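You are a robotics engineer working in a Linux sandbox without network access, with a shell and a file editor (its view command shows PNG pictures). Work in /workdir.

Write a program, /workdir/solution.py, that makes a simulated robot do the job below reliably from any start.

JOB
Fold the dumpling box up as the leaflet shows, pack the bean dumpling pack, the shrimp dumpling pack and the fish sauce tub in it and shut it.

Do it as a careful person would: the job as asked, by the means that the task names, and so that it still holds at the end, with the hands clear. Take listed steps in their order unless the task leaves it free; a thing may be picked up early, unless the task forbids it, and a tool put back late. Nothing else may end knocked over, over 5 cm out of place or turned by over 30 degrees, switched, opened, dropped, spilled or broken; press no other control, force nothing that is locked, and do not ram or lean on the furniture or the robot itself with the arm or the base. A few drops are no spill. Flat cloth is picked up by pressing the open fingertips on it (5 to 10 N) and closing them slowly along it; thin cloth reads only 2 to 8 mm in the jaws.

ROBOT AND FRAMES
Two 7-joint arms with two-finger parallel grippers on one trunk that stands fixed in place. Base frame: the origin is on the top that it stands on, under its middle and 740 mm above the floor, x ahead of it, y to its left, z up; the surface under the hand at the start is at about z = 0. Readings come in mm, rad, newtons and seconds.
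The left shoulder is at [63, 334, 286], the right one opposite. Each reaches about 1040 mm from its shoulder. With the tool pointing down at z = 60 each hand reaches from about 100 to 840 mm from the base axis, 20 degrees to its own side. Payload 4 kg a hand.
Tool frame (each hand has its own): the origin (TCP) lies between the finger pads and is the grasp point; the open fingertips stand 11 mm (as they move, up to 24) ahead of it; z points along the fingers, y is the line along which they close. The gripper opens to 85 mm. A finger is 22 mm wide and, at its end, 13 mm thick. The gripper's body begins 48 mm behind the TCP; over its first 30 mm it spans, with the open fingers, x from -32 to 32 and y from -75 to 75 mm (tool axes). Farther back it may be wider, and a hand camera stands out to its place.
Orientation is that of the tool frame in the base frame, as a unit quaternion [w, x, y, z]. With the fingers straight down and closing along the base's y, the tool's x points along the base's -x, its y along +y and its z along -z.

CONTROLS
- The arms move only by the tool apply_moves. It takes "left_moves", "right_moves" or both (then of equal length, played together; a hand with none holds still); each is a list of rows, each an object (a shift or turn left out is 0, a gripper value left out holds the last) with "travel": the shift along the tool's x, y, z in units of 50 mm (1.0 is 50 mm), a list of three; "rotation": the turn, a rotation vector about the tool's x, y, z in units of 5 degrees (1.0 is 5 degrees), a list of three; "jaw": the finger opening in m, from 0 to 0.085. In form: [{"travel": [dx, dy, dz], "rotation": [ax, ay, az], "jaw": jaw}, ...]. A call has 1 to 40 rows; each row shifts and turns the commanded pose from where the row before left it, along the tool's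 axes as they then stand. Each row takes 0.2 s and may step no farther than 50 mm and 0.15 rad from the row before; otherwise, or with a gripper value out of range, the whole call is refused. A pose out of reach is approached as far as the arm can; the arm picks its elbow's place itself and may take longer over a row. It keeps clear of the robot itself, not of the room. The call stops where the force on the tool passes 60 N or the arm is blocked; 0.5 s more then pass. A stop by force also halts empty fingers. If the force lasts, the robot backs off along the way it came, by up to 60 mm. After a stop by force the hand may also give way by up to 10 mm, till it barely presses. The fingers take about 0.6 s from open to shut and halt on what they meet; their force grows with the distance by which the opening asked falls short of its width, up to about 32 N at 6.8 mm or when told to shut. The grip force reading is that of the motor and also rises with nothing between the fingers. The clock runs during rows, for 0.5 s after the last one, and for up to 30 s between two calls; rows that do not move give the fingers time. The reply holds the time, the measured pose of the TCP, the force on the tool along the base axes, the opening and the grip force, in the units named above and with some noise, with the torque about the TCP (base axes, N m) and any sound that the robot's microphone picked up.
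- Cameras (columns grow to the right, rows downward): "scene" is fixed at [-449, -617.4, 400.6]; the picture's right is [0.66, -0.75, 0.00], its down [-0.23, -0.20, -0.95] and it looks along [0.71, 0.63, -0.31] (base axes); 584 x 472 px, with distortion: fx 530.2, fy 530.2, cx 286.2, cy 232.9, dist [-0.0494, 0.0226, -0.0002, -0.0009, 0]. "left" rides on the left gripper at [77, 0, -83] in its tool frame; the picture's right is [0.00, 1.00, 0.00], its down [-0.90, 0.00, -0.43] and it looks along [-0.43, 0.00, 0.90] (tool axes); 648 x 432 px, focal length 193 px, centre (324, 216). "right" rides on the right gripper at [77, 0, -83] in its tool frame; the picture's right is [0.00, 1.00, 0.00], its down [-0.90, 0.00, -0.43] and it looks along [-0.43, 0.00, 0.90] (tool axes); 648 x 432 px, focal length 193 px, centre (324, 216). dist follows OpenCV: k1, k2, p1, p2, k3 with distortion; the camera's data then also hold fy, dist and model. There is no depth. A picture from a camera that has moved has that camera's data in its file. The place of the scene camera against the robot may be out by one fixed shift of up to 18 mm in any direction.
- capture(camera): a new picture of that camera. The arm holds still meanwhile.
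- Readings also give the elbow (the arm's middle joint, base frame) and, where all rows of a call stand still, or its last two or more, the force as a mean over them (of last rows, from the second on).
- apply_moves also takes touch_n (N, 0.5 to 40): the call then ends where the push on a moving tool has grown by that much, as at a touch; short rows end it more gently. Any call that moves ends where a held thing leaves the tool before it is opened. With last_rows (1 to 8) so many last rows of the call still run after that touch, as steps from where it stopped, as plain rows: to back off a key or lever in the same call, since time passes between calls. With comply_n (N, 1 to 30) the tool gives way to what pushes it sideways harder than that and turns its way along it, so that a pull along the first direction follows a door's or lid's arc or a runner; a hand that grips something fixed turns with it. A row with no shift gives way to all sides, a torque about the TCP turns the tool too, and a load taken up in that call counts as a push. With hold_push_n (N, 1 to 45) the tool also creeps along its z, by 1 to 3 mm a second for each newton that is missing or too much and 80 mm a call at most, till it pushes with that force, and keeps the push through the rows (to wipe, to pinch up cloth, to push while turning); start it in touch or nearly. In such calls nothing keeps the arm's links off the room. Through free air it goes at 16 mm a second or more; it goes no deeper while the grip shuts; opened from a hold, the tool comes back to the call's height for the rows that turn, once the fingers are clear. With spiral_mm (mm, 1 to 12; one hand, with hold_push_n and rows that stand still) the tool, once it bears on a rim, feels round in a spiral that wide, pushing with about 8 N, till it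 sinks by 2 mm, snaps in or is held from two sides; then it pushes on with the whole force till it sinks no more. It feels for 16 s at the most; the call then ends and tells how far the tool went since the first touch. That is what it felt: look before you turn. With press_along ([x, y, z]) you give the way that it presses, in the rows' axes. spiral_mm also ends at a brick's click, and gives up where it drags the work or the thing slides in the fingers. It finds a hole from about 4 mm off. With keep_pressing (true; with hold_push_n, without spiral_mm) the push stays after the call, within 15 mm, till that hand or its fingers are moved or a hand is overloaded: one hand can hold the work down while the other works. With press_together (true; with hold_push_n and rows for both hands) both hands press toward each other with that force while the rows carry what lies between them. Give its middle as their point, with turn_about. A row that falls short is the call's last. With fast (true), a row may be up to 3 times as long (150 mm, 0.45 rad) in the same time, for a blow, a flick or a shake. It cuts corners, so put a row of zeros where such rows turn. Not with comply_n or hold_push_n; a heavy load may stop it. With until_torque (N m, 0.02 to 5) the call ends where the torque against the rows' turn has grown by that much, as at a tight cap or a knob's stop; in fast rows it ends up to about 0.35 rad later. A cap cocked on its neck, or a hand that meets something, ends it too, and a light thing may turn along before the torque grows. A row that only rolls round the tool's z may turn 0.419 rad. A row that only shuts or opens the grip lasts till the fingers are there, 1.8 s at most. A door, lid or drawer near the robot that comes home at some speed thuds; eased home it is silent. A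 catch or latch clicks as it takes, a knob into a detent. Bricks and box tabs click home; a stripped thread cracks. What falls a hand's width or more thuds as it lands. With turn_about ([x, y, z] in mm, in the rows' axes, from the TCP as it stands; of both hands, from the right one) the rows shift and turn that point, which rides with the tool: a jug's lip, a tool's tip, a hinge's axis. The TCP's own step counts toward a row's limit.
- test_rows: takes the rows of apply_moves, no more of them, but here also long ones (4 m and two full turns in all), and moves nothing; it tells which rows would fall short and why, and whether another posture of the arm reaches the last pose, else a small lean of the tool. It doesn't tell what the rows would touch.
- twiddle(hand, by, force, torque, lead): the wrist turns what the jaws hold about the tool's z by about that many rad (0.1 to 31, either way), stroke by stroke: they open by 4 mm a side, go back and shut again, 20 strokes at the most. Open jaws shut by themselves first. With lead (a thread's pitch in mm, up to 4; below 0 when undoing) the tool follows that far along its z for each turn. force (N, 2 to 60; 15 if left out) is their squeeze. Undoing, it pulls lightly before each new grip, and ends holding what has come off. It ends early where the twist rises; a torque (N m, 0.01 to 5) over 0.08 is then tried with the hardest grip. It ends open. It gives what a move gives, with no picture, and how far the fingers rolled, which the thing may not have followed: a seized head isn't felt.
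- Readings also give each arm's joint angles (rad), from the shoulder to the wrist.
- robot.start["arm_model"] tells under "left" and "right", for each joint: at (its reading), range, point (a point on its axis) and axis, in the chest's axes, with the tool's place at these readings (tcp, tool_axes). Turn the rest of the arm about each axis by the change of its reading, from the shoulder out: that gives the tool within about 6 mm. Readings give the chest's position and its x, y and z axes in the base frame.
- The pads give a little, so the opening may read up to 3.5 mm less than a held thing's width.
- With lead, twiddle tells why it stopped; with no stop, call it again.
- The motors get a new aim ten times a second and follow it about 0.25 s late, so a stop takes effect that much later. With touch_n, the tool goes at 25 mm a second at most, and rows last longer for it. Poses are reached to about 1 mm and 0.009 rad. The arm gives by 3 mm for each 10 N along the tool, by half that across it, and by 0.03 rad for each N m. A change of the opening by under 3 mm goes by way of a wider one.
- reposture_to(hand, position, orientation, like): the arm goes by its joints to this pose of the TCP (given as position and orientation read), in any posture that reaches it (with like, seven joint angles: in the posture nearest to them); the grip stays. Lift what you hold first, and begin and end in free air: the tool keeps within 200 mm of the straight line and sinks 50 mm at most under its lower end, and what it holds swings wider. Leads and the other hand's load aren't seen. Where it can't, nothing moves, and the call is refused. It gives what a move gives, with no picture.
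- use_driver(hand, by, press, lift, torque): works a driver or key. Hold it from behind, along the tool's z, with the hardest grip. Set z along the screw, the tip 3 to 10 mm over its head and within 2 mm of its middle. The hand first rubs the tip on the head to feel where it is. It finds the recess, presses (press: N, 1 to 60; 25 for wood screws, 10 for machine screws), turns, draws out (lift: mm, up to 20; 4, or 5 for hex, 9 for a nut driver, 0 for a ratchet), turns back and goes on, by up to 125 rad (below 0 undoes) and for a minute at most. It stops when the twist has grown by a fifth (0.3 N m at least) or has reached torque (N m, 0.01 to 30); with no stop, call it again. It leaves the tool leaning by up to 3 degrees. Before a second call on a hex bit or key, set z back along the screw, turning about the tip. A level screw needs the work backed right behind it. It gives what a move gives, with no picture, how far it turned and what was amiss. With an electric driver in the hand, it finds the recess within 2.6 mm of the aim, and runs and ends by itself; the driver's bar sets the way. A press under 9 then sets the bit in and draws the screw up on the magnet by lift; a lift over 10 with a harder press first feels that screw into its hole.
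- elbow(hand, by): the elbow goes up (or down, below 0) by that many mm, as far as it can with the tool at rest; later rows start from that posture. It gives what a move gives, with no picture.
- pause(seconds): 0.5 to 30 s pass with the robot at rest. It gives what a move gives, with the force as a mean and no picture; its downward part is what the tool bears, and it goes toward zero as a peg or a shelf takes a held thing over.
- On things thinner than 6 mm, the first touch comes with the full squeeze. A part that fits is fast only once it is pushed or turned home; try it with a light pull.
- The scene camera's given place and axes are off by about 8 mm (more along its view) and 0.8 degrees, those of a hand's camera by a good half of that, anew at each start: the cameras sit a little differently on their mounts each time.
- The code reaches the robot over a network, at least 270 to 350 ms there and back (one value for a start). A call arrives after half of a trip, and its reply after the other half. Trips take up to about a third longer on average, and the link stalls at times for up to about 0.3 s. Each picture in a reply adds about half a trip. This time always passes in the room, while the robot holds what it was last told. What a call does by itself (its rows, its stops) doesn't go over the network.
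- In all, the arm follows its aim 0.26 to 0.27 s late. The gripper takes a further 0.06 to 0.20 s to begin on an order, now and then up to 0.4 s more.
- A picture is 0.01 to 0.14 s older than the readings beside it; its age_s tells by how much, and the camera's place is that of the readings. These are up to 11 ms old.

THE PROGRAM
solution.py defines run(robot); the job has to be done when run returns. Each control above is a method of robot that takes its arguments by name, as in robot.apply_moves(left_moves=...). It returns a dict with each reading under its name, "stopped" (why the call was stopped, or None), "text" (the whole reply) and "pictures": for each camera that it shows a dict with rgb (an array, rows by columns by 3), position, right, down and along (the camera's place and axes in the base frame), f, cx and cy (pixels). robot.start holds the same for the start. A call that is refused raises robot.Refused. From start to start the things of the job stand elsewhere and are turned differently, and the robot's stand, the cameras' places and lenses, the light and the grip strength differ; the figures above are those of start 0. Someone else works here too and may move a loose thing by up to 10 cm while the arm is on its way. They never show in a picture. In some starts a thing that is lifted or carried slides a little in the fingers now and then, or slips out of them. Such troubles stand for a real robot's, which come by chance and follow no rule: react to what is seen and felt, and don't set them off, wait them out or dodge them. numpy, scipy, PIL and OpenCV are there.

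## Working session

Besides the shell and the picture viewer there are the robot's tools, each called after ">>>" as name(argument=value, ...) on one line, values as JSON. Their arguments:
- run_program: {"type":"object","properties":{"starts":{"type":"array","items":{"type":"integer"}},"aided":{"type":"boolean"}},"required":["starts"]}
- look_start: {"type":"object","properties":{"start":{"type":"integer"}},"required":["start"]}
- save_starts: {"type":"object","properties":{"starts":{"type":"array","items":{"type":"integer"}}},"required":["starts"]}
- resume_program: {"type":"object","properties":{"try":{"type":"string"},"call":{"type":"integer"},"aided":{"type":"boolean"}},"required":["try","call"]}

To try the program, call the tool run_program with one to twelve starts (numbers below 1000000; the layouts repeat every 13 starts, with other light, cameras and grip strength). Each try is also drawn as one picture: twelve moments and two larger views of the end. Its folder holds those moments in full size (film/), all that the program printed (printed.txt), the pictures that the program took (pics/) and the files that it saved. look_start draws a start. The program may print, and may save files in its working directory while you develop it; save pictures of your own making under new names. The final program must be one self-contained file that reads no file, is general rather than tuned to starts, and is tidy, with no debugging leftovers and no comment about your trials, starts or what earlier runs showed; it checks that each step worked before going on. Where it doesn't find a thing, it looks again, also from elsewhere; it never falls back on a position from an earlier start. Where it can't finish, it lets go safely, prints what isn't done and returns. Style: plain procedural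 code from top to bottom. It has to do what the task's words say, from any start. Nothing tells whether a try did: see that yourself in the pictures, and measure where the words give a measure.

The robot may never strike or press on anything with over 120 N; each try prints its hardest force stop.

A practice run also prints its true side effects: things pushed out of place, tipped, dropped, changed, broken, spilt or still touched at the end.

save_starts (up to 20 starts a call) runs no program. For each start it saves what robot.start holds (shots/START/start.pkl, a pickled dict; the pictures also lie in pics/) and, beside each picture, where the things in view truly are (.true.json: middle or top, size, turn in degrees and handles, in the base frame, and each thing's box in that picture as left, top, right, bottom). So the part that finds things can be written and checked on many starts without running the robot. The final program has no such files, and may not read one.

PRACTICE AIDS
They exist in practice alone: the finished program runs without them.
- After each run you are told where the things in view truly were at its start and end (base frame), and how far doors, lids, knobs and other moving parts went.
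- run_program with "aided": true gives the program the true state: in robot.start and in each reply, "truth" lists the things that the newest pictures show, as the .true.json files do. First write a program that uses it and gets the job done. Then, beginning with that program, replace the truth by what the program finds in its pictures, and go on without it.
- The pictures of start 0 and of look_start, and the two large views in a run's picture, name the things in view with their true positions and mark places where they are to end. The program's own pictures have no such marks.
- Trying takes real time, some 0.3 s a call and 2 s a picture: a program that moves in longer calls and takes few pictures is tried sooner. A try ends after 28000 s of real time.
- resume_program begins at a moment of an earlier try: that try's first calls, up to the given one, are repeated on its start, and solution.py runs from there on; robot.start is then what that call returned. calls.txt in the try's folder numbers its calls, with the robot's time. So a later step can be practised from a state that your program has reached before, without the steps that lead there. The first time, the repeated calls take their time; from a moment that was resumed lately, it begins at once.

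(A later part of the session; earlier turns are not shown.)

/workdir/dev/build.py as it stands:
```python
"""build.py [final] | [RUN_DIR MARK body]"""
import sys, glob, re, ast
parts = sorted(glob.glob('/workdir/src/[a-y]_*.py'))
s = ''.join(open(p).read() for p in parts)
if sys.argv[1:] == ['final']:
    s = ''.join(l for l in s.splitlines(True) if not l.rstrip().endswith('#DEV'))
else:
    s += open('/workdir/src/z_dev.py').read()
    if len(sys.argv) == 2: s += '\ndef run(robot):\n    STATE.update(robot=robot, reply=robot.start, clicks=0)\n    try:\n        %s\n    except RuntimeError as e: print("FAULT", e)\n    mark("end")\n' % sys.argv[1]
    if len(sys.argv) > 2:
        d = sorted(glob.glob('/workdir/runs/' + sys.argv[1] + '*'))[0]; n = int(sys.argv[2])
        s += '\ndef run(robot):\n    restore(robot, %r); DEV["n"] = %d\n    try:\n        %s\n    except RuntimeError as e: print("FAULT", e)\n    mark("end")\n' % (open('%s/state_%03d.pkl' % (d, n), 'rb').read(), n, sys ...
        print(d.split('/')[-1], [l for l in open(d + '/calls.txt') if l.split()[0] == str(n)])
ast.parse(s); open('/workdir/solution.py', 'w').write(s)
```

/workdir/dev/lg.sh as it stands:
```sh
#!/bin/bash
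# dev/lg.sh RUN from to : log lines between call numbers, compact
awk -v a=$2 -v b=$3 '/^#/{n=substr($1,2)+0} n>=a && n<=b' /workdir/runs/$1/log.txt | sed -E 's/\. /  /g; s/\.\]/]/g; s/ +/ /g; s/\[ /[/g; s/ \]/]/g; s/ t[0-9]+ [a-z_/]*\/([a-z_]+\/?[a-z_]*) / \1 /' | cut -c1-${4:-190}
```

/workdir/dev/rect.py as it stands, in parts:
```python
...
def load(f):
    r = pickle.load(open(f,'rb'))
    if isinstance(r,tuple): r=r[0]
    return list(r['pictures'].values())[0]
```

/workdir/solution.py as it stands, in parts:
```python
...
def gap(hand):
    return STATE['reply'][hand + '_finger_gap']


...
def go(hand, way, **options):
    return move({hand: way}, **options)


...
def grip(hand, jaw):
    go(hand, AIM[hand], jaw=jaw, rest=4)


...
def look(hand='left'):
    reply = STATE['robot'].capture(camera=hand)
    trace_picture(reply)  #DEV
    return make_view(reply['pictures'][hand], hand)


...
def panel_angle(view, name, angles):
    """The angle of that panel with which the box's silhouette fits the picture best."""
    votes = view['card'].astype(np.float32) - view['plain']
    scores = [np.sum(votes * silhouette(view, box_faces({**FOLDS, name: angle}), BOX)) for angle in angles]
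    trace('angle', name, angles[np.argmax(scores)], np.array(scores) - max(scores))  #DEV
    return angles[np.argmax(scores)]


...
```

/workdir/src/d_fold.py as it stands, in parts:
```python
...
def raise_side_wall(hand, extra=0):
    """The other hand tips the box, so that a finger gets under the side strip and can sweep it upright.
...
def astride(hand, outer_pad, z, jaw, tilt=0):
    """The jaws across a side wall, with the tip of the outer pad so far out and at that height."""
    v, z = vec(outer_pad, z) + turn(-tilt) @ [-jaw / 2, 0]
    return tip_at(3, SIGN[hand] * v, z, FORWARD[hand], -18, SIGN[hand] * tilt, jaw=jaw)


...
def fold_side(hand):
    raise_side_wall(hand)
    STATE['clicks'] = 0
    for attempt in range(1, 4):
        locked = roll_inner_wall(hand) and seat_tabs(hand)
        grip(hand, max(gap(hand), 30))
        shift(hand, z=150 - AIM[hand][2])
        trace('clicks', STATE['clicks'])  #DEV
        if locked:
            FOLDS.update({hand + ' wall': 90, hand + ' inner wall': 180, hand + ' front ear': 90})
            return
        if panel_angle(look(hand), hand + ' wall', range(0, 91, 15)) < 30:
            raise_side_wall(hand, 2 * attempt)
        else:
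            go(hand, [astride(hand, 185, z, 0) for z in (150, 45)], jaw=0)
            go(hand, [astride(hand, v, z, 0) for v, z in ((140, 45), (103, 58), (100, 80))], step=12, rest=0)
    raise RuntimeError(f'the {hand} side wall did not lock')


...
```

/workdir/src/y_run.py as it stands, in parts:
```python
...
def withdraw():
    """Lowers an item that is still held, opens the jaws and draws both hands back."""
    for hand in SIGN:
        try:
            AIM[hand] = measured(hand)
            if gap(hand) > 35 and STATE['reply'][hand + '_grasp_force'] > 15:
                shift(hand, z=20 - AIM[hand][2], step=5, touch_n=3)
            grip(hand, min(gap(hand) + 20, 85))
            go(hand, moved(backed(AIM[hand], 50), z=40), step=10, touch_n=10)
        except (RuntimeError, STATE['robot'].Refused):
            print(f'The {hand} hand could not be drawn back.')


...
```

```bash
cd /workdir && for r in 066_start1044 066_start1041; do echo == $r; grep -n -A6 "FUMBLE" runs/$r/log.txt | cut -c1-200; grep "angle .* wall" runs/$r/log.txt; done; dev/lg.sh 066_start1043 193 208 170
```

```text
== 066_start1044
193:FUMBLE half
194-#165 t384 fold_sides/fold_side/fake fw=90 lbe=92 lfe=172 l=1 rbe=91 rfe=100 riw=11 row=87 rwt=76 B[443. 346.   1.] y-1 t0 | r [ -5.8 -63.2 100.8] e[-1.4  0.8  1. ] F[-0.6 -0.1  1.1] g0.0 
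195-#166 t386 fold_sides/fold_side/grip fw=90 lbe=92 lfe=172 l=1 rbe=91 rfe=100 riw=9 row=90 rwt=75 B[444. 346.   1.] y-1 t0 | r [ -5.7 -63.2 101.1] e[-0.7  0.5  0.9] F[-0.1 -0.3  0.8] g29.9 
196-#167 t388 fold_sides/fold_side bw=89 fw=90 lbe=92 lfe=172 l=1 rfe=100 riw=2 rwt=47 B[444. 346.   1.] y-1 t0 | r [ -6.6 -63.4 150.2] e[-1.3  0.1  0.2] F[-0.2 -0.4  0.5] g29.9 
197-  >> clicks 0
198-#168 PIC fold_sides/fold_side
199-  >> angle right wall 90 [ -6952.  -9137. -10995. -11654. -10394.  -4964.      0.]
--
233:FUMBLE half
234-#200 t470 fold_sides/fold_side/fake fw=89 lbe=92 lfe=104 liw=11 llw=1 low=87 lwt=75 rfe=90 riw=91 row=90 rwt=89 B[446. 347.   1.] y0 t0 | l [ -3.5  63.6 100.5] e[ 0.9 -0.4  0.7] F[0.6 0.2 1.1] g0.
235-#201 t472 fold_sides/fold_side/grip fw=89 lbe=92 lfe=104 liw=9 llw=1 low=90 lwt=75 rfe=90 riw=91 row=90 rwt=89 B[446. 347.   1.] y0 t0 | l [ -3.6  63.5 100.9] e[ 0.4 -0.4  0.8] F[-0.1  0.1  1. ] g
236-#202 t474 fold_sides/fold_side fw=89 liw=2 llw=1 lwt=46 rbe=90 rfe=90 riw=91 row=90 rwt=89 B[446. 347.   1.] y0 t0 | l [ -3.2  64.6 148.1] e[ 0.7  0.9 -1.9] F[-0.2 -0.   0.8] g29.9 
237-  >> clicks 0
238-#203 PIC fold_sides/fold_side
239-  >> angle left wall 90 [ -7157.  -9313. -11105. -11794. -10168.  -4890.      0.]
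  >> angle right wall 90 [ -6952.  -9137. -10995. -11654. -10394.  -4964.      0.]
  >> angle left wall 90 [ -7157.  -9313. -11105. -11794. -10168.  -4890.      0.]
== 066_start1041
181:FUMBLE flat
182-#152 t364 fold_sides/fold_side/fake bw=90 fw=90 lbe=92 lfe=172 rbe=90 rfe=100 rlw=1 B[445. 342.   1.] y0 t0 | r [  -4.  -106.6  122.6] e[ 0.4  3.4 -0.2] F[ 0.  -0.2  0.6] g0.0 
183-#153 t366 fold_sides/fold_side/fake bw=90 fw=90 lbe=92 lfe=172 rbe=90 rfe=100 rlw=1 B[445. 342.   1.] y0 t0 
184-#154 t370 fold_sides/fold_side/roll_inner_wall bw=90 fw=90 lbe=92 lfe=172 rbe=90 rfe=100 rlw=1 B[445. 342.   1.] y0 t0 | r [ -4.3 -65.1  98.1] e[ 0.1 -1.1 -1.7] F[ 0.   0.8 -0.1] g0.0 
185-#155 t373 fold_sides/fold_side/roll_inner_wall/grip bw=90 fw=90 lbe=92 lfe=172 rbe=90 rfe=100 rlw=1 B[445. 342.   1.] y0 t0 | r [ -4.5 -64.9  98.6] e[-0.1 -0.9 -1.2] F[ 0.1 -0.1 -0.1] g64.4 
186-#156 t375 fold_sides/fold_side/roll_inner_wall bw=90 fw=90 lbe=92 lfe=172 rbe=90 rfe=100 rlw=1 B[445. 342.   1.] y0 t0 | r [ -3.  -76.9  80.7] e[-0.8 -0.1  0.4] F[-0.1  0.1  0.2] g64.4 
187-#157 t378 fold_sides/fold_side/roll_inner_wall bw=90 fw=90 lbe=92 lfe=172 rbe=90 rfe=100 rlw=1 B[445. 342.   1.] y0 t0 | r [ -4.4 -57.6  59.1] e[-1.7  0.4 -2.2] F[ 0.4 -0.1  0.1] g60.7 
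--
229:FUMBLE flat
230-#195 t468 fold_sides/fold_side/fake bw=90 fw=89 lbe=92 lfe=104 rbe=90 rfe=90 riw=91 row=90 rwt=89 B[446. 343.   3.] y0 t0 | l [ -5.9 110.6 122.9] e[-1.5  0.6  0.1] F[ 0.7 -0.4 -0.3] g0.0 
231-#196 t472 fold_sides/fold_side/roll_inner_wall bw=90 fw=89 lbe=92 lfe=104 rbe=90 rfe=90 riw=91 row=90 rwt=89 B[446. 343.   3.] y0 t0 | l [ -4.8  62.8 101.5] e[-0.4 -1.2  1.7] F[-0.5  0.6  0.4] g0.
232-#197 t475 fold_sides/fold_side/roll_inner_wall/grip bw=90 fw=89 lbe=92 lfe=104 rbe=90 rfe=90 riw=91 row=90 rwt=89 B[446. 342.   3.] y0 t0 | l [ -4.6  62.7 101.7] e[-0.2 -1.3  1.9] F[ 0.  -0.  -0.1
233-#198 t477 fold_sides/fold_side/roll_inner_wall bw=90 fw=89 lbe=92 lfe=104 rbe=90 rfe=90 riw=91 row=90 rwt=89 B[446. 342.   3.] y0 t0 | l [-2.  77.3 80.5] e[0.2 0.6 0.2] F[ 0.4  0.1 -0.1] g64.6 
234-#199 t480 fold_sides/fold_side/roll_inner_wall bw=90 fw=89 lbe=92 lfe=104 rbe=90 rfe=90 riw=91 row=90 rwt=89 B[446. 342.   3.] y0 t0 | l [-3.5 57.9 61.5] e[-0.9 -0.1  0.2] F[ 0.1 -0.  -0.3] g60.2 
235-#200 t482 fold_sides/fold_side/roll_inner_wall bw=90 fw=89 lbe=92 lfe=104 rbe=90 rfe=90 riw=91 row=90 rwt=89 B[446. 342.   3.] y0 t0 | l [-5.  66.4 58.8] e[-1.6  0.4  1. ] F[ 0.1 -0.   0.1] g46.6 
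  >> angle right wall 0 [     0.  -3468.  -6798.  -9368. -10825. -11099. -10513.]
  >> angle left wall 0 [    0. -2427. -5093. -7124. -8285. -9049. -9321.]
#193 PIC fold_sides/fold_side
 >> angle right wall 30 [-4769 -1845 0 -3518 -7921 -11963 -13349]
#194 fold_side bw=90 fw=90 lbe=92 lfe=172 rbe=92 rfe=93 riw=9 row=15 rwt=7 B[445 347 1] y0 t0 | r [-3.6 -182.2 69.3] e[0.9 2.8 1.5] F[0.1 0.1 -0.8] g0.1 
#195 fold_side fw=90 lbe=92 lfe=172 rbe=92 rfe=93 riw=9 row=20 rwt=7 B[445 347 1] y0 t0 | r [-5.1 -99.9 102.2] e[-0.7 0.1 -0.6] F[0.4 0.8 -0.3] g0.1 
#196 roll_inner_wall bw=90 fw=90 lbe=92 lfe=172 rbe=92 rfe=93 row=20 rwt=7 B[445 347 1] y0 t0 | r [-4.2 -63.7 98] e[0.2 0.3 -1.8] F[-0.1 0.4 0] g0.1 
#197 grip bw=90 fw=90 lbe=92 lfe=172 rbe=92 rfe=93 row=20 rwt=7 B[445 347 1] y0 t0 | r [-4.3 -63.6 98.4] e[0.1 0.4 -1.4] F[-0 0.1 0] g64.3 
#198 roll_inner_wall bw=90 fw=90 lbe=92 lfe=172 rbe=92 rfe=93 row=20 rwt=7 B[445 347 1] y0 t0 | r [-1.7 -76.9 81.2] e[0.5 -0.2 0.9] F[-0.5 0.7 -0.2] g64.3 
#199 roll_inner_wall bw=90 fw=90 lbe=92 lfe=172 rbe=92 rfe=93 row=20 rwt=7 B[445 347 1] y0 t0 | r [-2.8 -59 61.5] e[-0.2 -1 0.2] F[0.3 -0.1 -0] g60.0 
#200 roll_inner_wall bw=90 fw=90 lbe=92 lfe=172 rbe=92 rfe=93 row=20 rwt=7 B[445 347 1] y0 t0 | r [-3.7 -66.1 57.8] e[-0.2 -0.1 -0] F[-0.3 0 0.3] g45.6 
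#201 roll_inner_wall bw=90 fw=90 lbe=92 lfe=172 rbe=92 rfe=93 riw=9 row=20 rwt=7 B[445 347 1] y0 t0 | r [-3.3 -71.3 51.3] e[0.7 0.7 -0] F[0.1 -0.1 -0.2] g34.3 
#202 roll_inner_wall bw=90 fw=90 lbe=92 lfe=172 rbe=92 rfe=93 riw=9 row=20 rwt=7 B[445 347 1] y0 t0 | r [-4.4 -77.7 47.8] e[-0.1 0.3 -0.6] F[0.1 -0 0.1] g19.8 
#203 roll_inner_wall bw=90 fw=90 lbe=92 lfe=172 rbe=92 rfe=93 riw=9 row=20 rwt=7 B[445 347 1] y0 t0 | r [-4.8 -82.3 50.8] e[-0.4 -0.3 -0] F[0.3 -0 0] g3.9 
#204 grip bw=90 fw=90 lbe=92 lfe=172 rbe=92 rfe=93 riw=9 row=20 rwt=7 B[445 347 1] y0 t0 | r [-4.7 -82.2 50.9] e[-0.1 -0.1 0.1] F[-0.1 0.1 -0.1] g30.1 
#205 fold_side bw=90 fw=90 lbe=92 lfe=172 rbe=92 rfe=93 B[445 347 1] y0 t0 | r [-5 -82 150.4] e[-0.4 0.1 0.4] F[-0.2 -0.2 0.8] g30.1 
 >> clicks 0
#206 PIC fold_sides/fold_side
 >> angle right wall 30 [-4917 -1931 0 -3458 -7911 -12077 -13520]
#207 fold_side bw=90 fw=90 lbe=92 lfe=172 rbe=92 rfe=93 riw=9 row=14 rwt=7 B[445 347 1] y0 t0 | r [-2.5 -185 68.2] e[2 -0 0.4] F[0.2 0 -0.7] g0.0 
#208 fold_side fw=90 lbe=92 lfe=172 rbe=92 rfe=93 riw=9 row=20 rwt=7 B[445 347 1] y0 t0 | r [-3.9 -100 104.1] e[0.5 -0 1.3] F[0.4 -0.1 0.4] g0.0 
MARK 208 fault
```

```bash
cd /workdir && tail -12 runs/066_start1043/log.txt | cut -c1-260; dev/lg.sh 066_start1044 167 173 190
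```

```text
#204 t486 fold_sides/fold_side/grip bw=90 fw=90 lbe=92 lfe=172 rbe=92 rfe=93 riw=9 row=20 rwt=7 B[445. 347.   1.] y0 t0 | r [ -4.7 -82.2  50.9] e[-0.1 -0.1  0.1] F[-0.1  0.1 -0.1] g30.1 
#205 t488 fold_sides/fold_side bw=90 fw=90 lbe=92 lfe=172 rbe=92 rfe=93 B[445. 347.   1.] y0 t0 | r [ -5.  -82.  150.4] e[-0.4  0.1  0.4] F[-0.2 -0.2  0.8] g30.1 
  >> clicks 0
#206 PIC fold_sides/fold_side
  >> angle right wall 30 [ -4917.  -1931.      0.  -3458.  -7911. -12077. -13520.]
#207 t492 fold_sides/fold_side bw=90 fw=90 lbe=92 lfe=172 rbe=92 rfe=93 riw=9 row=14 rwt=7 B[445. 347.   1.] y0 t0 | r [  -2.5 -185.    68.2] e[ 2.  -0.   0.4] F[ 0.2  0.  -0.7] g0.0 
#208 t495 fold_sides/fold_side fw=90 lbe=92 lfe=172 rbe=92 rfe=93 riw=9 row=20 rwt=7 B[445. 347.   1.] y0 t0 | r [  -3.9 -100.   104.1] e[ 0.5 -0.   1.3] F[ 0.4 -0.1  0.4] g0.0 
MARK 208 fault
#209 t497 withdraw/grip fw=84 lbe=92 lfe=148 l=3 rbe=92 rfe=93 riw=9 row=20 rwt=7 B[441. 345.   1.] y0 t0 | l [-52.   57.4  52.2] e[-0.4 -0.2  0.1] F[-0.1 -0.2  0.1] g28.5 
#210 t502 withdraw fw=85 lbe=92 lfe=149 l=4 rbe=92 rfe=93 riw=9 row=24 rwt=7 B[437. 395.  61.] y-3 t34 | l [-52.9  64.8 141.2] e[-0.1  0.4 -0.5] F[-0.3  0.2 -0.7] g28.5 
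#211 t504 withdraw/grip fw=85 lbe=92 lfe=149 l=4 rbe=92 rfe=93 riw=9 row=24 rwt=7 B[437. 395.  61.] y-3 t34 | r [  -3.5 -100.3  103.8] e[0.1 0.  0. ] F[0.1 0.1 0.1] g20.1 
#212 t510 withdraw bw=86 fw=85 lbe=92 lfe=149 llw=2 l=4 rfe=93 B[437. 395.  61.] y-3 t34 | r [-21.3 -99.9 191. ] e[-2.3  0.6 -0.4] F[-0.1 -0.1  0.1] g20.1 
#167 fold_side bw=89 fw=90 lbe=92 lfe=172 l=1 rfe=100 riw=2 rwt=47 B[444 346 1] y-1 t0 | r [-6.6 -63.4 150.2] e[-1.3 0.1 0.2] F[-0.2 -0.4 0.5] g29.9 
 >> clicks 0
#168 PIC fold_sides/fold_side
 >> angle right wall 90 [-6952 -9137 -10995 -11654 -10394 -4964 0]
#169 fold_side bw=89 fw=90 lbe=92 lfe=172 rbe=90 rfe=100 riw=1 row=49 rwt=40 B[444 346 1] y-1 t0 | r [-2.8 -185.4 67.6] e[1.6 -0.4 -0.2] F[0.1 0.1 -0.6] g0.0 
#170 fold_side fw=90 lbe=92 lfe=172 l=1 rbe=90 rfe=100 riw=1 row=83 rwt=44 B[444 346 1] y-1 t0 | r [-4.2 -99 103.4] e[0.2 1 0.6] F[-0.9 0.7 0] g0.0 
#171 roll_inner_wall fw=90 lbe=92 lfe=172 l=1 rbe=90 rfe=100 riw=9 row=76 rwt=88 B[445 347 1] y0 t0 | r [-2.7 -64.3 100.8] e[1.7 -0.3 1] F[-0.9 0.3 1.5] g0.0 
#172 grip fw=90 lbe=92 lfe=172 l=1 rbe=90 rfe=100 riw=6 row=90 rwt=74 B[445 347 1] y0 t0 | r [-2.7 -64.4 101] e[1.7 -0.4 1.2] F[0.1 -0.3 0.4] g64.0 
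#173 roll_inner_wall fw=90 lbe=92 lfe=172 l=1 rbe=90 rfe=100 riw=8 row=82 rwt=87 B[445 347 1] y0 t0 | r [-2.2 -76.4 80.4] e[-0 0.3 0.1] F[-0.4 0.5 0.4] g64.0 
```

```bash
cd /workdir && cp -r src tmp/src_066 && python3 - <<'E'
p='src/d_fold.py'; s=open(p).read()
old="""        if panel_angle(look(hand), hand + ' wall', range(0, 91, 15)) < 30:
            raise_side_wall(hand, 2 * attempt)
        else:
            go(hand, [astride(hand, 185, z, 0) for z in (150, 45)], jaw=0)
"""
new="""        go(hand, astride(hand, 185, 165, 0))
        if panel_angle(look(hand), hand + ' wall', range(0, 91, 15)) < 45:
            raise_side_wall(hand, 2 * attempt)
        else:
            go(hand, astride(hand, 185, 45, 0), jaw=0)
"""
assert old in s; open(p,'w').write(s.replace(old,new))
p='src/y_run.py'; s=open(p).read()
old="grip(hand, min(gap(hand) + 20, 85))"; assert old in s
open(p,'w').write(s.replace(old,"grip(hand, min(gap(hand) + 40, 85))"))
E
python3 dev/mkdrop.py "{1043:['none'],1044:['half'],1041:['flat'],1047:['none']}"; tail -8 solution.py
```

```text
        go('left', AIM['left'] + f * (end - AIM['left'])); log('DROP', f); grip('left', width + 6); go('left', end)
    globals()['set_down'] = fake

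_run = run
def run(robot):
    T = {(412, 354, 292, 375, -27, 305): ['none'], (375, 32, 341, 360, -285, 341): ['half'], (363, 98, 341, 410, -207, 311): ['flat'], (405, 218, 341, 429, -166, 299): ['none']}
    drops(*T[min(T, key=lambda k: np.linalg.norm(np.r_[robot.start['left_position'], robot.start['right_position']] - k))])
    _run(robot)
```

>>> run_program(starts=[1043,1044,1041,1047], aided=true)

```text
start 1043: the program ran to its end; ended at 1017 s after 398 calls; force stops 0; side effects: none; picture: runs/067_start1043/film.png
truly, at the start (base frame, mm): dumpling box middle [93.0, 164.0, 1.0], turned -108.0 degrees; bean dumpling pack middle [168.0, -77.0, 9.0], turned 36.0 degrees; shrimp dumpling pack middle [79.0, -206.0, 9.0], turned -174.0 degrees; fish sauce tub middle [215.0, 63.0, 11.0], turned 164.0 degrees; leaflet middle [371.0, -208.0, 133.0], turned -92.0 degrees; dumpling box tuck flap middle [337.0, 84.0, 1.0], turned to 0.0 degrees (shut 90.0, open 0.0); dumpling box right lid wing middle [227.0, 12.0, 1.0], turned to 0.0 degrees (shut 90.0, open 0.0); dumpling box left lid wing middle [291.0, 208.0, 1.0], turned to 0.0 degrees (shut 90.0, open 0.0); dumpling box lid middle [258.0, 110.0, 1.0], turned to 0.0 degrees (shut 90.0, open 0.0); dumpling box left back ear middle [208.0, 239.0, 1.0], turned to 0.0 degrees (shut 90.0, open 0.0); dumpling box right back ear middle [141.0, 36.0, 1.0], turned to 0.0 degrees (shut 90.0, open 0.0); dumpling box left inner wall middle [152.0, 347.0, 1.0], turned to 0.0 degrees (shut 90.0, open 0.0); dumpling box back wall middle [176.0, 137.0, 1.0], turned to -0.0 degrees (shut 90.0, open 0.0); dumpling box left wall top middle [141.0, 313.0, 1.0], turned to 0.0 degrees (shut 90.0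, open 0.0); dumpling box left outer wall middle [130.0, 278.0, 1.0], turned to -0.0 degrees (shut 90.0, open 0.0); dumpling box right outer wall middle [56.0, 50.0, 1.0], turned to 0.0 degrees (shut 90.0, open 0.0)
truly, at the end (base frame, mm): dumpling box left wall top middle [439.0, 432.0, 69.0], turned to 91.1 degrees (shut 90.0, open 0.0); dumpling box lid middle [444.0, 349.0, 69.0], turned to 90.1 degrees (shut 90.0, open 0.0); dumpling box left lid wing middle [440.0, 423.0, 44.0], turned to 95.8 degrees (shut 90.0, open 0.0); dumpling box tuck flap middle [391.0, 347.0, 39.0], turned to 89.5 degrees (shut 90.0, open 0.0); dumpling box front wall middle [389.0, 347.0, 35.0], turned to 90.2 degrees (shut 90.0, open 0.0); dumpling box left inner wall middle [439.0, 429.0, 36.0], turned to 88.3 degrees (shut 90.0, open 0.0); dumpling box left outer wall middle [439.0, 434.0, 35.0], turned to 89.6 degrees (shut 90.0, open 0.0); dumpling box right wall top middle [445.0, 265.0, 69.0], turned to 89.1 degrees (shut 90.0, open 0.0); dumpling box back wall middle [496.0, 350.0, 35.0], turned to 89.6 degrees (shut 90.0, open 0.0); dumpling box right lid wing middle [446.0, 275.0, 44.0], turned to 99.3 degrees (shut 90.0, open 0.0); dumpling box right inner wall middle [445.0, 268.0, 36.0], turned to 90.2 degrees (shut 90.0, open 0.0); dumpling box right outer wall middle [445.0, 263.0, 35.0], turned to 89.6 degrees (shut 90.0, open 0.0); leaflet middle [371.0, -208.0, 133.0], turned -92.0 degrees
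truly, parts that move: dumpling box tuck flap turns from 90 (shut) to 0 (open) degrees: 0 at the start, 0 to 113.2 on the way, 89.5 at the end; dumpling box right lid wing turns from 90 (shut) to 0 (open) degrees: 0 at the start, 0 to 172 on the way, 99.3 at the end; dumpling box left lid wing turns from 90 (shut) to 0 (open) degrees: 0 at the start, 0 to 172 on the way, 95.8 at the end; dumpling box lid turns from 90 (shut) to 0 (open) degrees: 0 at the start, -1.9 to 90.1 on the way, 90.1 at the end; dumpling box left back ear turns from 90 (shut) to 0 (open) degrees: 0 at the start, 0 to 172 on the way, 89.5 at the end; dumpling box right back ear turns from 90 (shut) to 0 (open) degrees: 0 at the start, 0 to 172 on the way, 89.5 at the end; dumpling box left inner wall turns from 90 (shut) to 0 (open) degrees: 0 at the start, 0 to 106.4 on the way, 88.3 at the end; dumpling box back wall turns from 90 (shut) to 0 (open) degrees: -0 at the start, -0.1 to 90.2 on the way, 89.6 at the end
The box is folded, packed and shut.

start 1044: the program ran to its end; ended at 881 s after 340 calls; force stops 0; side effects: none; picture: runs/067_start1044/film.png
truly, at the start (base frame, mm): dumpling box middle [51.0, 159.0, 1.0], turned -54.0 degrees; bean dumpling pack middle [43.0, -212.0, 9.0], turned 77.0 degrees; dumpling box inside top [54.0, 162.0, 2.0], turned -54.0 degrees; shrimp dumpling pack middle [182.0, -133.0, 9.0], turned -177.0 degrees; fish sauce tub middle [148.0, -301.0, 9.0], turned 4.0 degrees; leaflet middle [362.0, -221.0, 133.0], turned -85.0 degrees; dumpling box right lid wing middle [253.0, 178.0, 1.0], turned to 0.0 degrees (shut 90.0, open 0.0); dumpling box right back ear middle [183.0, 123.0, 1.0], turned to 0.0 degrees (shut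 90.0, open 0.0); dumpling box right inner wall middle [163.0, 4.0, 1.0], turned to 0.0 degrees (shut 90.0, open 0.0); dumpling box right wall top middle [142.0, 33.0, 1.0], turned to 0.0 degrees (shut 90.0, open 0.0); dumpling box right outer wall middle [121.0, 62.0, 1.0], turned to -0.0 degrees (shut 90.0, open 0.0); dumpling box lid middle [192.0, 261.0, 1.0], turned to -0.0 degrees (shut 90.0, open 0.0)
truly, at the end (base frame, mm): dumpling box left wall top middle [440.0, 432.0, 69.0], turned to 90.1 degrees (shut 90.0, open 0.0); dumpling box lid middle [444.0, 348.0, 69.0], turned to 89.9 degrees (shut 90.0, open 0.0); dumpling box left lid wing middle [441.0, 423.0, 44.0], turned to 95.9 degrees (shut 90.0, open 0.0); dumpling box tuck flap middle [391.0, 347.0, 39.0], turned to 89.7 degrees (shut 90.0, open 0.0); dumpling box front wall middle [389.0, 347.0, 35.0], turned to 89.9 degrees (shut 90.0, open 0.0); dumpling box left inner wall middle [440.0, 429.0, 36.0], turned to 89.2 degrees (shut 90.0, open 0.0); dumpling box left outer wall middle [440.0, 434.0, 35.0], turned to 89.6 degrees (shut 90.0, open 0.0); dumpling box right wall top middle [445.0, 265.0, 69.0], turned to 88.9 degrees (shut 90.0, open 0.0); dumpling box back wall middle [496.0, 350.0, 35.0], turned to 89.8 degrees (shut 90.0, open 0.0); dumpling box right lid wing middle [446.0, 275.0, 44.0], turned to 99.0 degrees (shut 90.0, open 0.0); dumpling box right inner wall middle [445.0, 267.0, 36.0], turned to 90.5 degrees (shut 90.0, open 0.0); dumpling box right outer wall middle [445.0, 262.0, 35.0], turned to 89.6 degrees (shut 90.0, open 0.0); leaflet middle [362.0, -221.0, 133.0], turned -85.0 degrees
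truly, parts that move: dumpling box right lid wing turns from 90 (shut) to 0 (open) degrees: 0 at the start, 0 to 172 on the way, 99 at the end; dumpling box right back ear turns from 90 (shut) to 0 (open) degrees: 0 at the start, 0 to 172 on the way, 89.5 at the end; dumpling box right inner wall turns from 90 (shut) to 0 (open) degrees: 0 at the start, 0 to 105.6 on the way, 90.5 at the end; dumpling box right wall top turns from 90 (shut) to 0 (open) degrees: 0 at the start, 0 to 103.2 on the way, 88.9 at the end; dumpling box right outer wall turns from 90 (shut) to 0 (open) degrees: -0 at the start, -0 to 90.4 on the way, 89.6 at the end; dumpling box lid turns from 90 (shut) to 0 (open) degrees: -0 at the start, -1.1 to 89.9 on the way, 89.9 at the end; dumpling box back wall turns from 90 (shut) to 0 (open) degrees: -0 at the start, -0.1 to 90.1 on the way, 89.8 at the end; dumpling box right front ear turns from 90 (shut) to 0 (open) degrees: -0 at the start, -0 to 172.1 on the way, 89.6 at the end
The box is folded, packed and shut.

start 1041: the program ran to its end; ended at 912 s after 351 calls; force stops 0; side effects: none; picture: runs/067_start1041/film.png
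truly, at the start (base frame, mm): dumpling box middle [123.0, 165.0, 1.0], turned -99.0 degrees; bean dumpling pack middle [178.0, -255.0, 9.0], turned 60.0 degrees; dumpling box inside top [127.0, 164.0, 2.0], turned -99.0 degrees; shrimp dumpling pack middle [78.0, -226.0, 9.0], turned 120.0 degrees; fish sauce tub middle [164.0, -104.0, 9.0], turned -105.0 degrees; leaflet middle [355.0, -289.0, 133.0], turned -95.0 degrees; dumpling box tuck flap middle [377.0, 126.0, 1.0], turned to -0.0 degrees (shut 90.0, open 0.0); dumpling box lid middle [295.0, 138.0, 1.0], turned to -0.0 degrees (shut 90.0, open 0.0); dumpling box right lid wing middle [280.0, 36.0, 1.0], turned to 0.0 degrees (shut 90.0, open 0.0); dumpling box left lid wing middle [311.0, 240.0, 1.0], turned to 0.0 degrees (shut 90.0, open 0.0); dumpling box back wall middle [209.0, 151.0, 1.0], turned to -0.0 degrees (shut 90.0, open 0.0); dumpling box right back ear middle [191.0, 46.0, 1.0], turned to 0.0 degrees (shut 90.0, open 0.0); dumpling box left back ear middle [224.0, 258.0, 1.0], turned to 0.0 degrees (shut 90.0, open 0.0); dumpling box right outer wall middle [105.0, 46.0, 1.0], turned to -0.0 degrees (shut 90.0, open 0.0); dumpling box right wall top middle [99.0, 10.0, 1.0], turned to 0.0 degrees (shut 90.0, open 0.0); dumpling box left outer wall middle [141.0, 283.0, 1.0], turned to -0.0 degrees (shut 90.0, open 0.0)
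truly, at the end (base frame, mm): dumpling box left wall top middle [440.0, 432.0, 69.0], turned to 93.2 degrees (shut 90.0, open 0.0); dumpling box lid middle [445.0, 349.0, 68.0], turned to 92.9 degrees (shut 90.0, open 0.0); dumpling box left lid wing middle [444.0, 422.0, 43.0], turned to 99.0 degrees (shut 90.0, open 0.0); dumpling box tuck flap middle [392.0, 348.0, 36.0], turned to 86.6 degrees (shut 90.0, open 0.0); dumpling box front wall middle [388.0, 348.0, 35.0], turned to 90.5 degrees (shut 90.0, open 0.0); dumpling box left inner wall middle [440.0, 429.0, 35.0], turned to 86.2 degrees (shut 90.0, open 0.0); dumpling box left outer wall middle [440.0, 435.0, 35.0], turned to 89.6 degrees (shut 90.0, open 0.0); dumpling box right wall top middle [443.0, 265.0, 69.0], turned to 89.8 degrees (shut 90.0, open 0.0); dumpling box back wall middle [496.0, 350.0, 35.0], turned to 88.0 degrees (shut 90.0, open 0.0); dumpling box right lid wing middle [446.0, 274.0, 43.0], turned to 96.0 degrees (shut 90.0, open 0.0); dumpling box right inner wall middle [443.0, 268.0, 36.0], turned to 89.6 degrees (shut 90.0, open 0.0); dumpling box right outer wall middle [443.0, 263.0, 35.0], turned to 89.6 degrees (shut 90.0, open 0.0)
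truly, parts that move: dumpling box tuck flap turns from 90 (shut) to 0 (open) degrees: -0 at the start, -0 to 113.2 on the way, 86.6 at the end; dumpling box lid turns from 90 (shut) to 0 (open) degrees: -0 at the start, -2.8 to 92.9 on the way, 92.9 at the end; dumpling box right lid wing turns from 90 (shut) to 0 (open) degrees: 0 at the start, 0 to 172 on the way, 96 at the end; dumpling box left lid wing turns from 90 (shut) to 0 (open) degrees: 0 at the start, 0 to 172 on the way, 99 at the end; dumpling box back wall turns from 90 (shut) to 0 (open) degrees: -0 at the start, -0.1 to 90.1 on the way, 88 at the end; dumpling box right back ear turns from 90 (shut) to 0 (open) degrees: 0 at the start, 0 to 172 on the way, 89.5 at the end; dumpling box left back ear turns from 90 (shut) to 0 (open) degrees: 0 at the start, 0 to 172 on the way, 89.5 at the end; dumpling box right outer wall turns from 90 (shut) to 0 (open) degrees: -0 at the start, -1.3 to 90.4 on the way, 89.6 at the end
The box is folded, packed and shut.

start 1047: the program ran to its end; ended at 976 s after 378 calls; force stops 0; side effects: none; picture: runs/067_start1047/film.png
truly, at the start (base frame, mm): dumpling box middle [93.0, 166.0, 1.0], turned -87.0 degrees; bean dumpling pack middle [34.0, -218.0, 9.0], turned 121.0 degrees; dumpling box inside top [97.0, 166.0, 2.0], turned -87.0 degrees; shrimp dumpling pack middle [172.0, -230.0, 9.0], turned -20.0 degrees; fish sauce tub middle [198.0, -25.0, 9.0], turned -121.0 degrees; leaflet middle [355.0, -297.0, 133.0], turned -93.0 degrees; dumpling box tuck flap middle [350.0, 180.0, 1.0], turned to -0.0 degrees (shut 90.0, open 0.0); dumpling box lid middle [267.0, 175.0, 1.0], turned to -0.0 degrees (shut 90.0, open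 0.0); dumpling box left lid wing middle [262.0, 278.0, 1.0], turned to 0.0 degrees (shut 90.0, open 0.0); dumpling box right lid wing middle [273.0, 72.0, 1.0], turned to 0.0 degrees (shut 90.0, open 0.0); dumpling box back wall middle [181.0, 171.0, 1.0], turned to -0.0 degrees (shut 90.0, open 0.0); dumpling box left back ear middle [173.0, 277.0, 1.0], turned to 0.0 degrees (shut 90.0, open 0.0); dumpling box right back ear middle [185.0, 64.0, 1.0], turned to 0.0 degrees (shut 90.0, open 0.0)
truly, at the end (base frame, mm): dumpling box middle [442.0, 343.0, 1.0], turned -89.0 degrees; dumpling box left wall top middle [441.0, 427.0, 69.0], turned to 89.4 degrees (shut 90.0, open 0.0); dumpling box lid middle [445.0, 343.0, 69.0], turned to 92.1 degrees (shut 90.0, open 0.0); dumpling box left lid wing middle [444.0, 416.0, 43.0], turned to 101.0 degrees (shut 90.0, open 0.0); dumpling box tuck flap middle [392.0, 343.0, 37.0], turned to 87.4 degrees (shut 90.0, open 0.0); dumpling box front wall middle [389.0, 343.0, 35.0], turned to 90.6 degrees (shut 90.0, open 0.0); dumpling box left inner wall middle [441.0, 424.0, 36.0], turned to 90.0 degrees (shut 90.0, open 0.0); dumpling box left outer wall middle [441.0, 429.0, 35.0], turned to 89.6 degrees (shut 90.0, open 0.0); dumpling box right wall top middle [443.0, 259.0, 69.0], turned to 90.0 degrees (shut 90.0, open 0.0); dumpling box back wall middle [497.0, 344.0, 35.0], turned to 88.3 degrees (shut 90.0, open 0.0); dumpling box right lid wing middle [446.0, 269.0, 43.0], turned to 96.5 degrees (shut 90.0, open 0.0); dumpling box right inner wall middle [443.0, 262.0, 36.0], turned to 89.4 degrees (shut 90.0, open 0.0); dumpling box right outer wall middle [443.0, 257.0, 35.0], turned to 89.6 degrees (shut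 90.0, open 0.0)
truly, parts that move: dumpling box tuck flap turns from 90 (shut) to 0 (open) degrees: -0 at the start, -0 to 113.1 on the way, 87.4 at the end; dumpling box lid turns from 90 (shut) to 0 (open) degrees: -0 at the start, -1.4 to 92.1 on the way, 92.1 at the end; dumpling box left lid wing turns from 90 (shut) to 0 (open) degrees: 0 at the start, 0 to 172 on the way, 101 at the end; dumpling box right lid wing turns from 90 (shut) to 0 (open) degrees: 0 at the start, 0 to 172 on the way, 96.5 at the end; dumpling box back wall turns from 90 (shut) to 0 (open) degrees: -0 at the start, -0.1 to 90.1 on the way, 88.3 at the end; dumpling box left back ear turns from 90 (shut) to 0 (open) degrees: 0 at the start, 0 to 172 on the way, 89.5 at the end; dumpling box right back ear turns from 90 (shut) to 0 (open) degrees: 0 at the start, 0 to 172 on the way, 89.5 at the end; dumpling box right inner wall turns from 90 (shut) to 0 (open) degrees: 0 at the start, 0 to 106.3 on the way, 89.4 at the end
The box is folded, packed and shut.
```

```bash
cd /workdir; ls tmp/*.png | head -40; python3 dev/build.py final && wc -l solution.py && grep -n "trace\|DEV\|truth\|open(\|pickle\|mark(" solution.py; python3 -m pyflakes solution.py 2>&1 | head
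```

```text
tmp/a.png
tmp/b.png
tmp/left_0.png
tmp/left_1.png
tmp/right_0.png
tmp/right_1.png
tmp/scene_0.png
tmp/scene_1.png
1141 solution.py
python3.13: No module named pyflakes
```

View /workdir/start0/pics/000_scene.png

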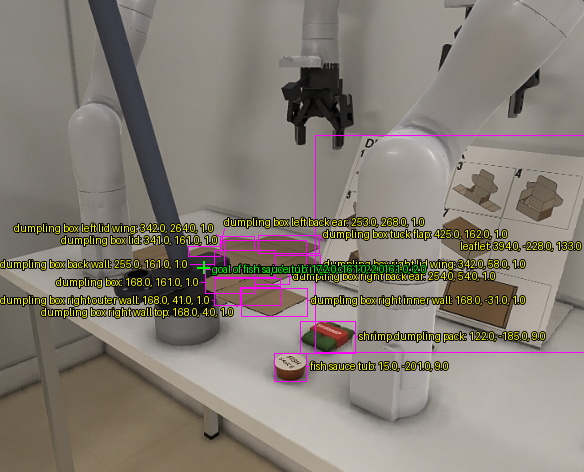

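```bash
cd /workdir; ls pics shots | head -30; ls start0 start0/*; python3 - <<'E'
import ast
s=open('solution.py').read(); t=ast.parse(s)
names=[n.id for n in ast.walk(t) if isinstance(n,ast.Name) and isinstance(n.ctx,ast.Load)]
for n in t.body:
    if isinstance(n,ast.FunctionDef) and n.name not in names: print('unused fn',n.name)
    if isinstance(n,ast.Assign) and n.targets[0].id not in names: print('unused const',n.targets[0].id)
for f in ast.walk(t):
    if isinstance(f,ast.FunctionDef):
        loads={n.id for n in ast.walk(f) if isinstance(n,ast.Name) and isinstance(n.ctx,ast.Load)}
        st={n.id for n in ast.walk(f) if isinstance(n,ast.Name) and isinstance(n.ctx,ast.Store)}|{a.arg for a in f.args.args}
        u=st-loads-{'_'}
        if u: print(f.name,u)
print(max(len(l) for l in s.splitlines()))
E
```

```text
pics:

shots:
0
1
10
1000
1001
1002
1003
1004
1005
1006
1007
1008
1009
1010
1011
1012
1013
1014
1015
1016
1017
1018
1019
1020
1021
1022
1023
start0:
pics

start0/pics:
000_left.json
000_left.png
000_right.json
000_right.png
000_scene.json
000_scene.png
unused fn run
134
```

```bash
cd /workdir && python3 - <<'E'
import pickle,glob,cv2,numpy as np
best=[]
for f in glob.glob('runs/06[4-7]*/p*.pkl'):
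    r=pickle.load(open(f,'rb'))[0]
    T=[t for t in r.get('truth') or [] if t['name']=='leaflet']
    if not T: continue
    p=list(r['pictures'].values())[0]
    d=np.array(T[0]['centre'])-p['position']; n=np.linalg.norm(d)
    best.append((np.dot(d/n,p['along'])/n,f))
best.sort(reverse=True); print(best[:5])
r=pickle.load(open(best[0][1],'rb'))[0]; p=list(r['pictures'].values())[0]
cv2.imwrite('tmp/a.png',cv2.resize(p['rgb'][...,::-1],None,fx=2,fy=2,interpolation=cv2.INTER_CUBIC))
E
ls tmp | head -50; ls runs | head -5
```

```text
[(np.float64(0.003304014360649804), 'runs/064_start1081/p281.pkl'), (np.float64(0.0032625897088005493), 'runs/064_start1068/p255.pkl'), (np.float64(0.0029004499200301456), 'runs/066_start1044/p304.pkl'), (np.float64(0.0026854864781790003), 'runs/064_start1081/p211.pkl'), (np.float64(0.0026833650810899343), 'runs/064_start1055/p209.pkl')]
a.png
b.png
crop.py
dbg.py
dry_clear.py
dry_pack.py
feas.py
feas2.py
feas3.py
feas4.py
feas5.py
feas6.py
flip.py
fp.py
left_0.png
left_1.png
right_0.png
right_1.png
scene_0.png
scene_1.png
src_050
src_056
src_063
src_066
t1.py
t2.py
t3.py
t4.py
t5.py
t5.txt
t6.py
t7.py
t8.py
tb.py
tri.py
002_start0
003_start0
004_start0
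005_start0
006_start0
```

View /workdir/tmp/a.png

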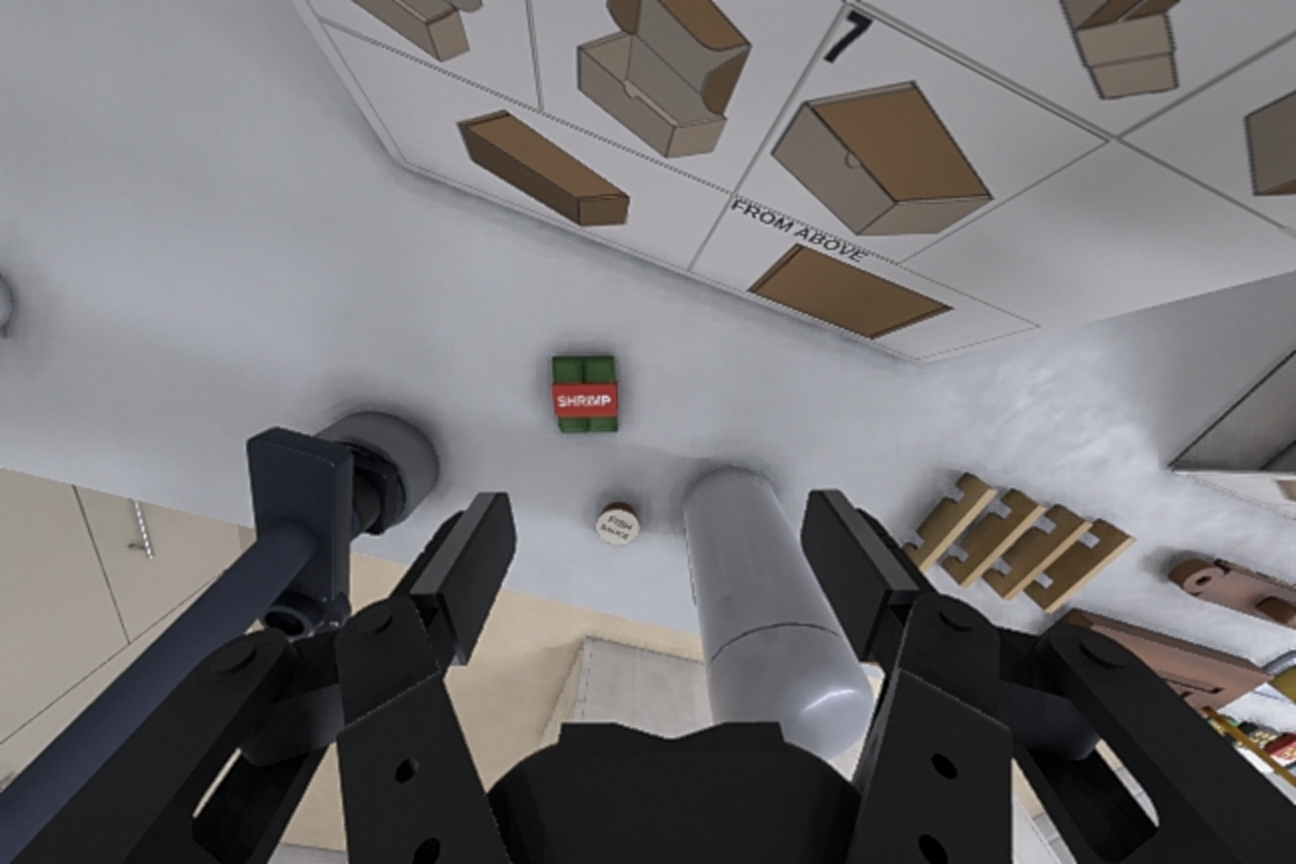

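```bash
cd /workdir && ls shots | awk '$1<1000' | sort -n | tr '\n' ' '; cp solution.py tmp/final_068.py; md5sum solution.py
```

```text
0 1 2 3 4 5 6 7 8 9 10 11 12 d82242f69ba72264ffa77c3d626a3d18  solution.py
```

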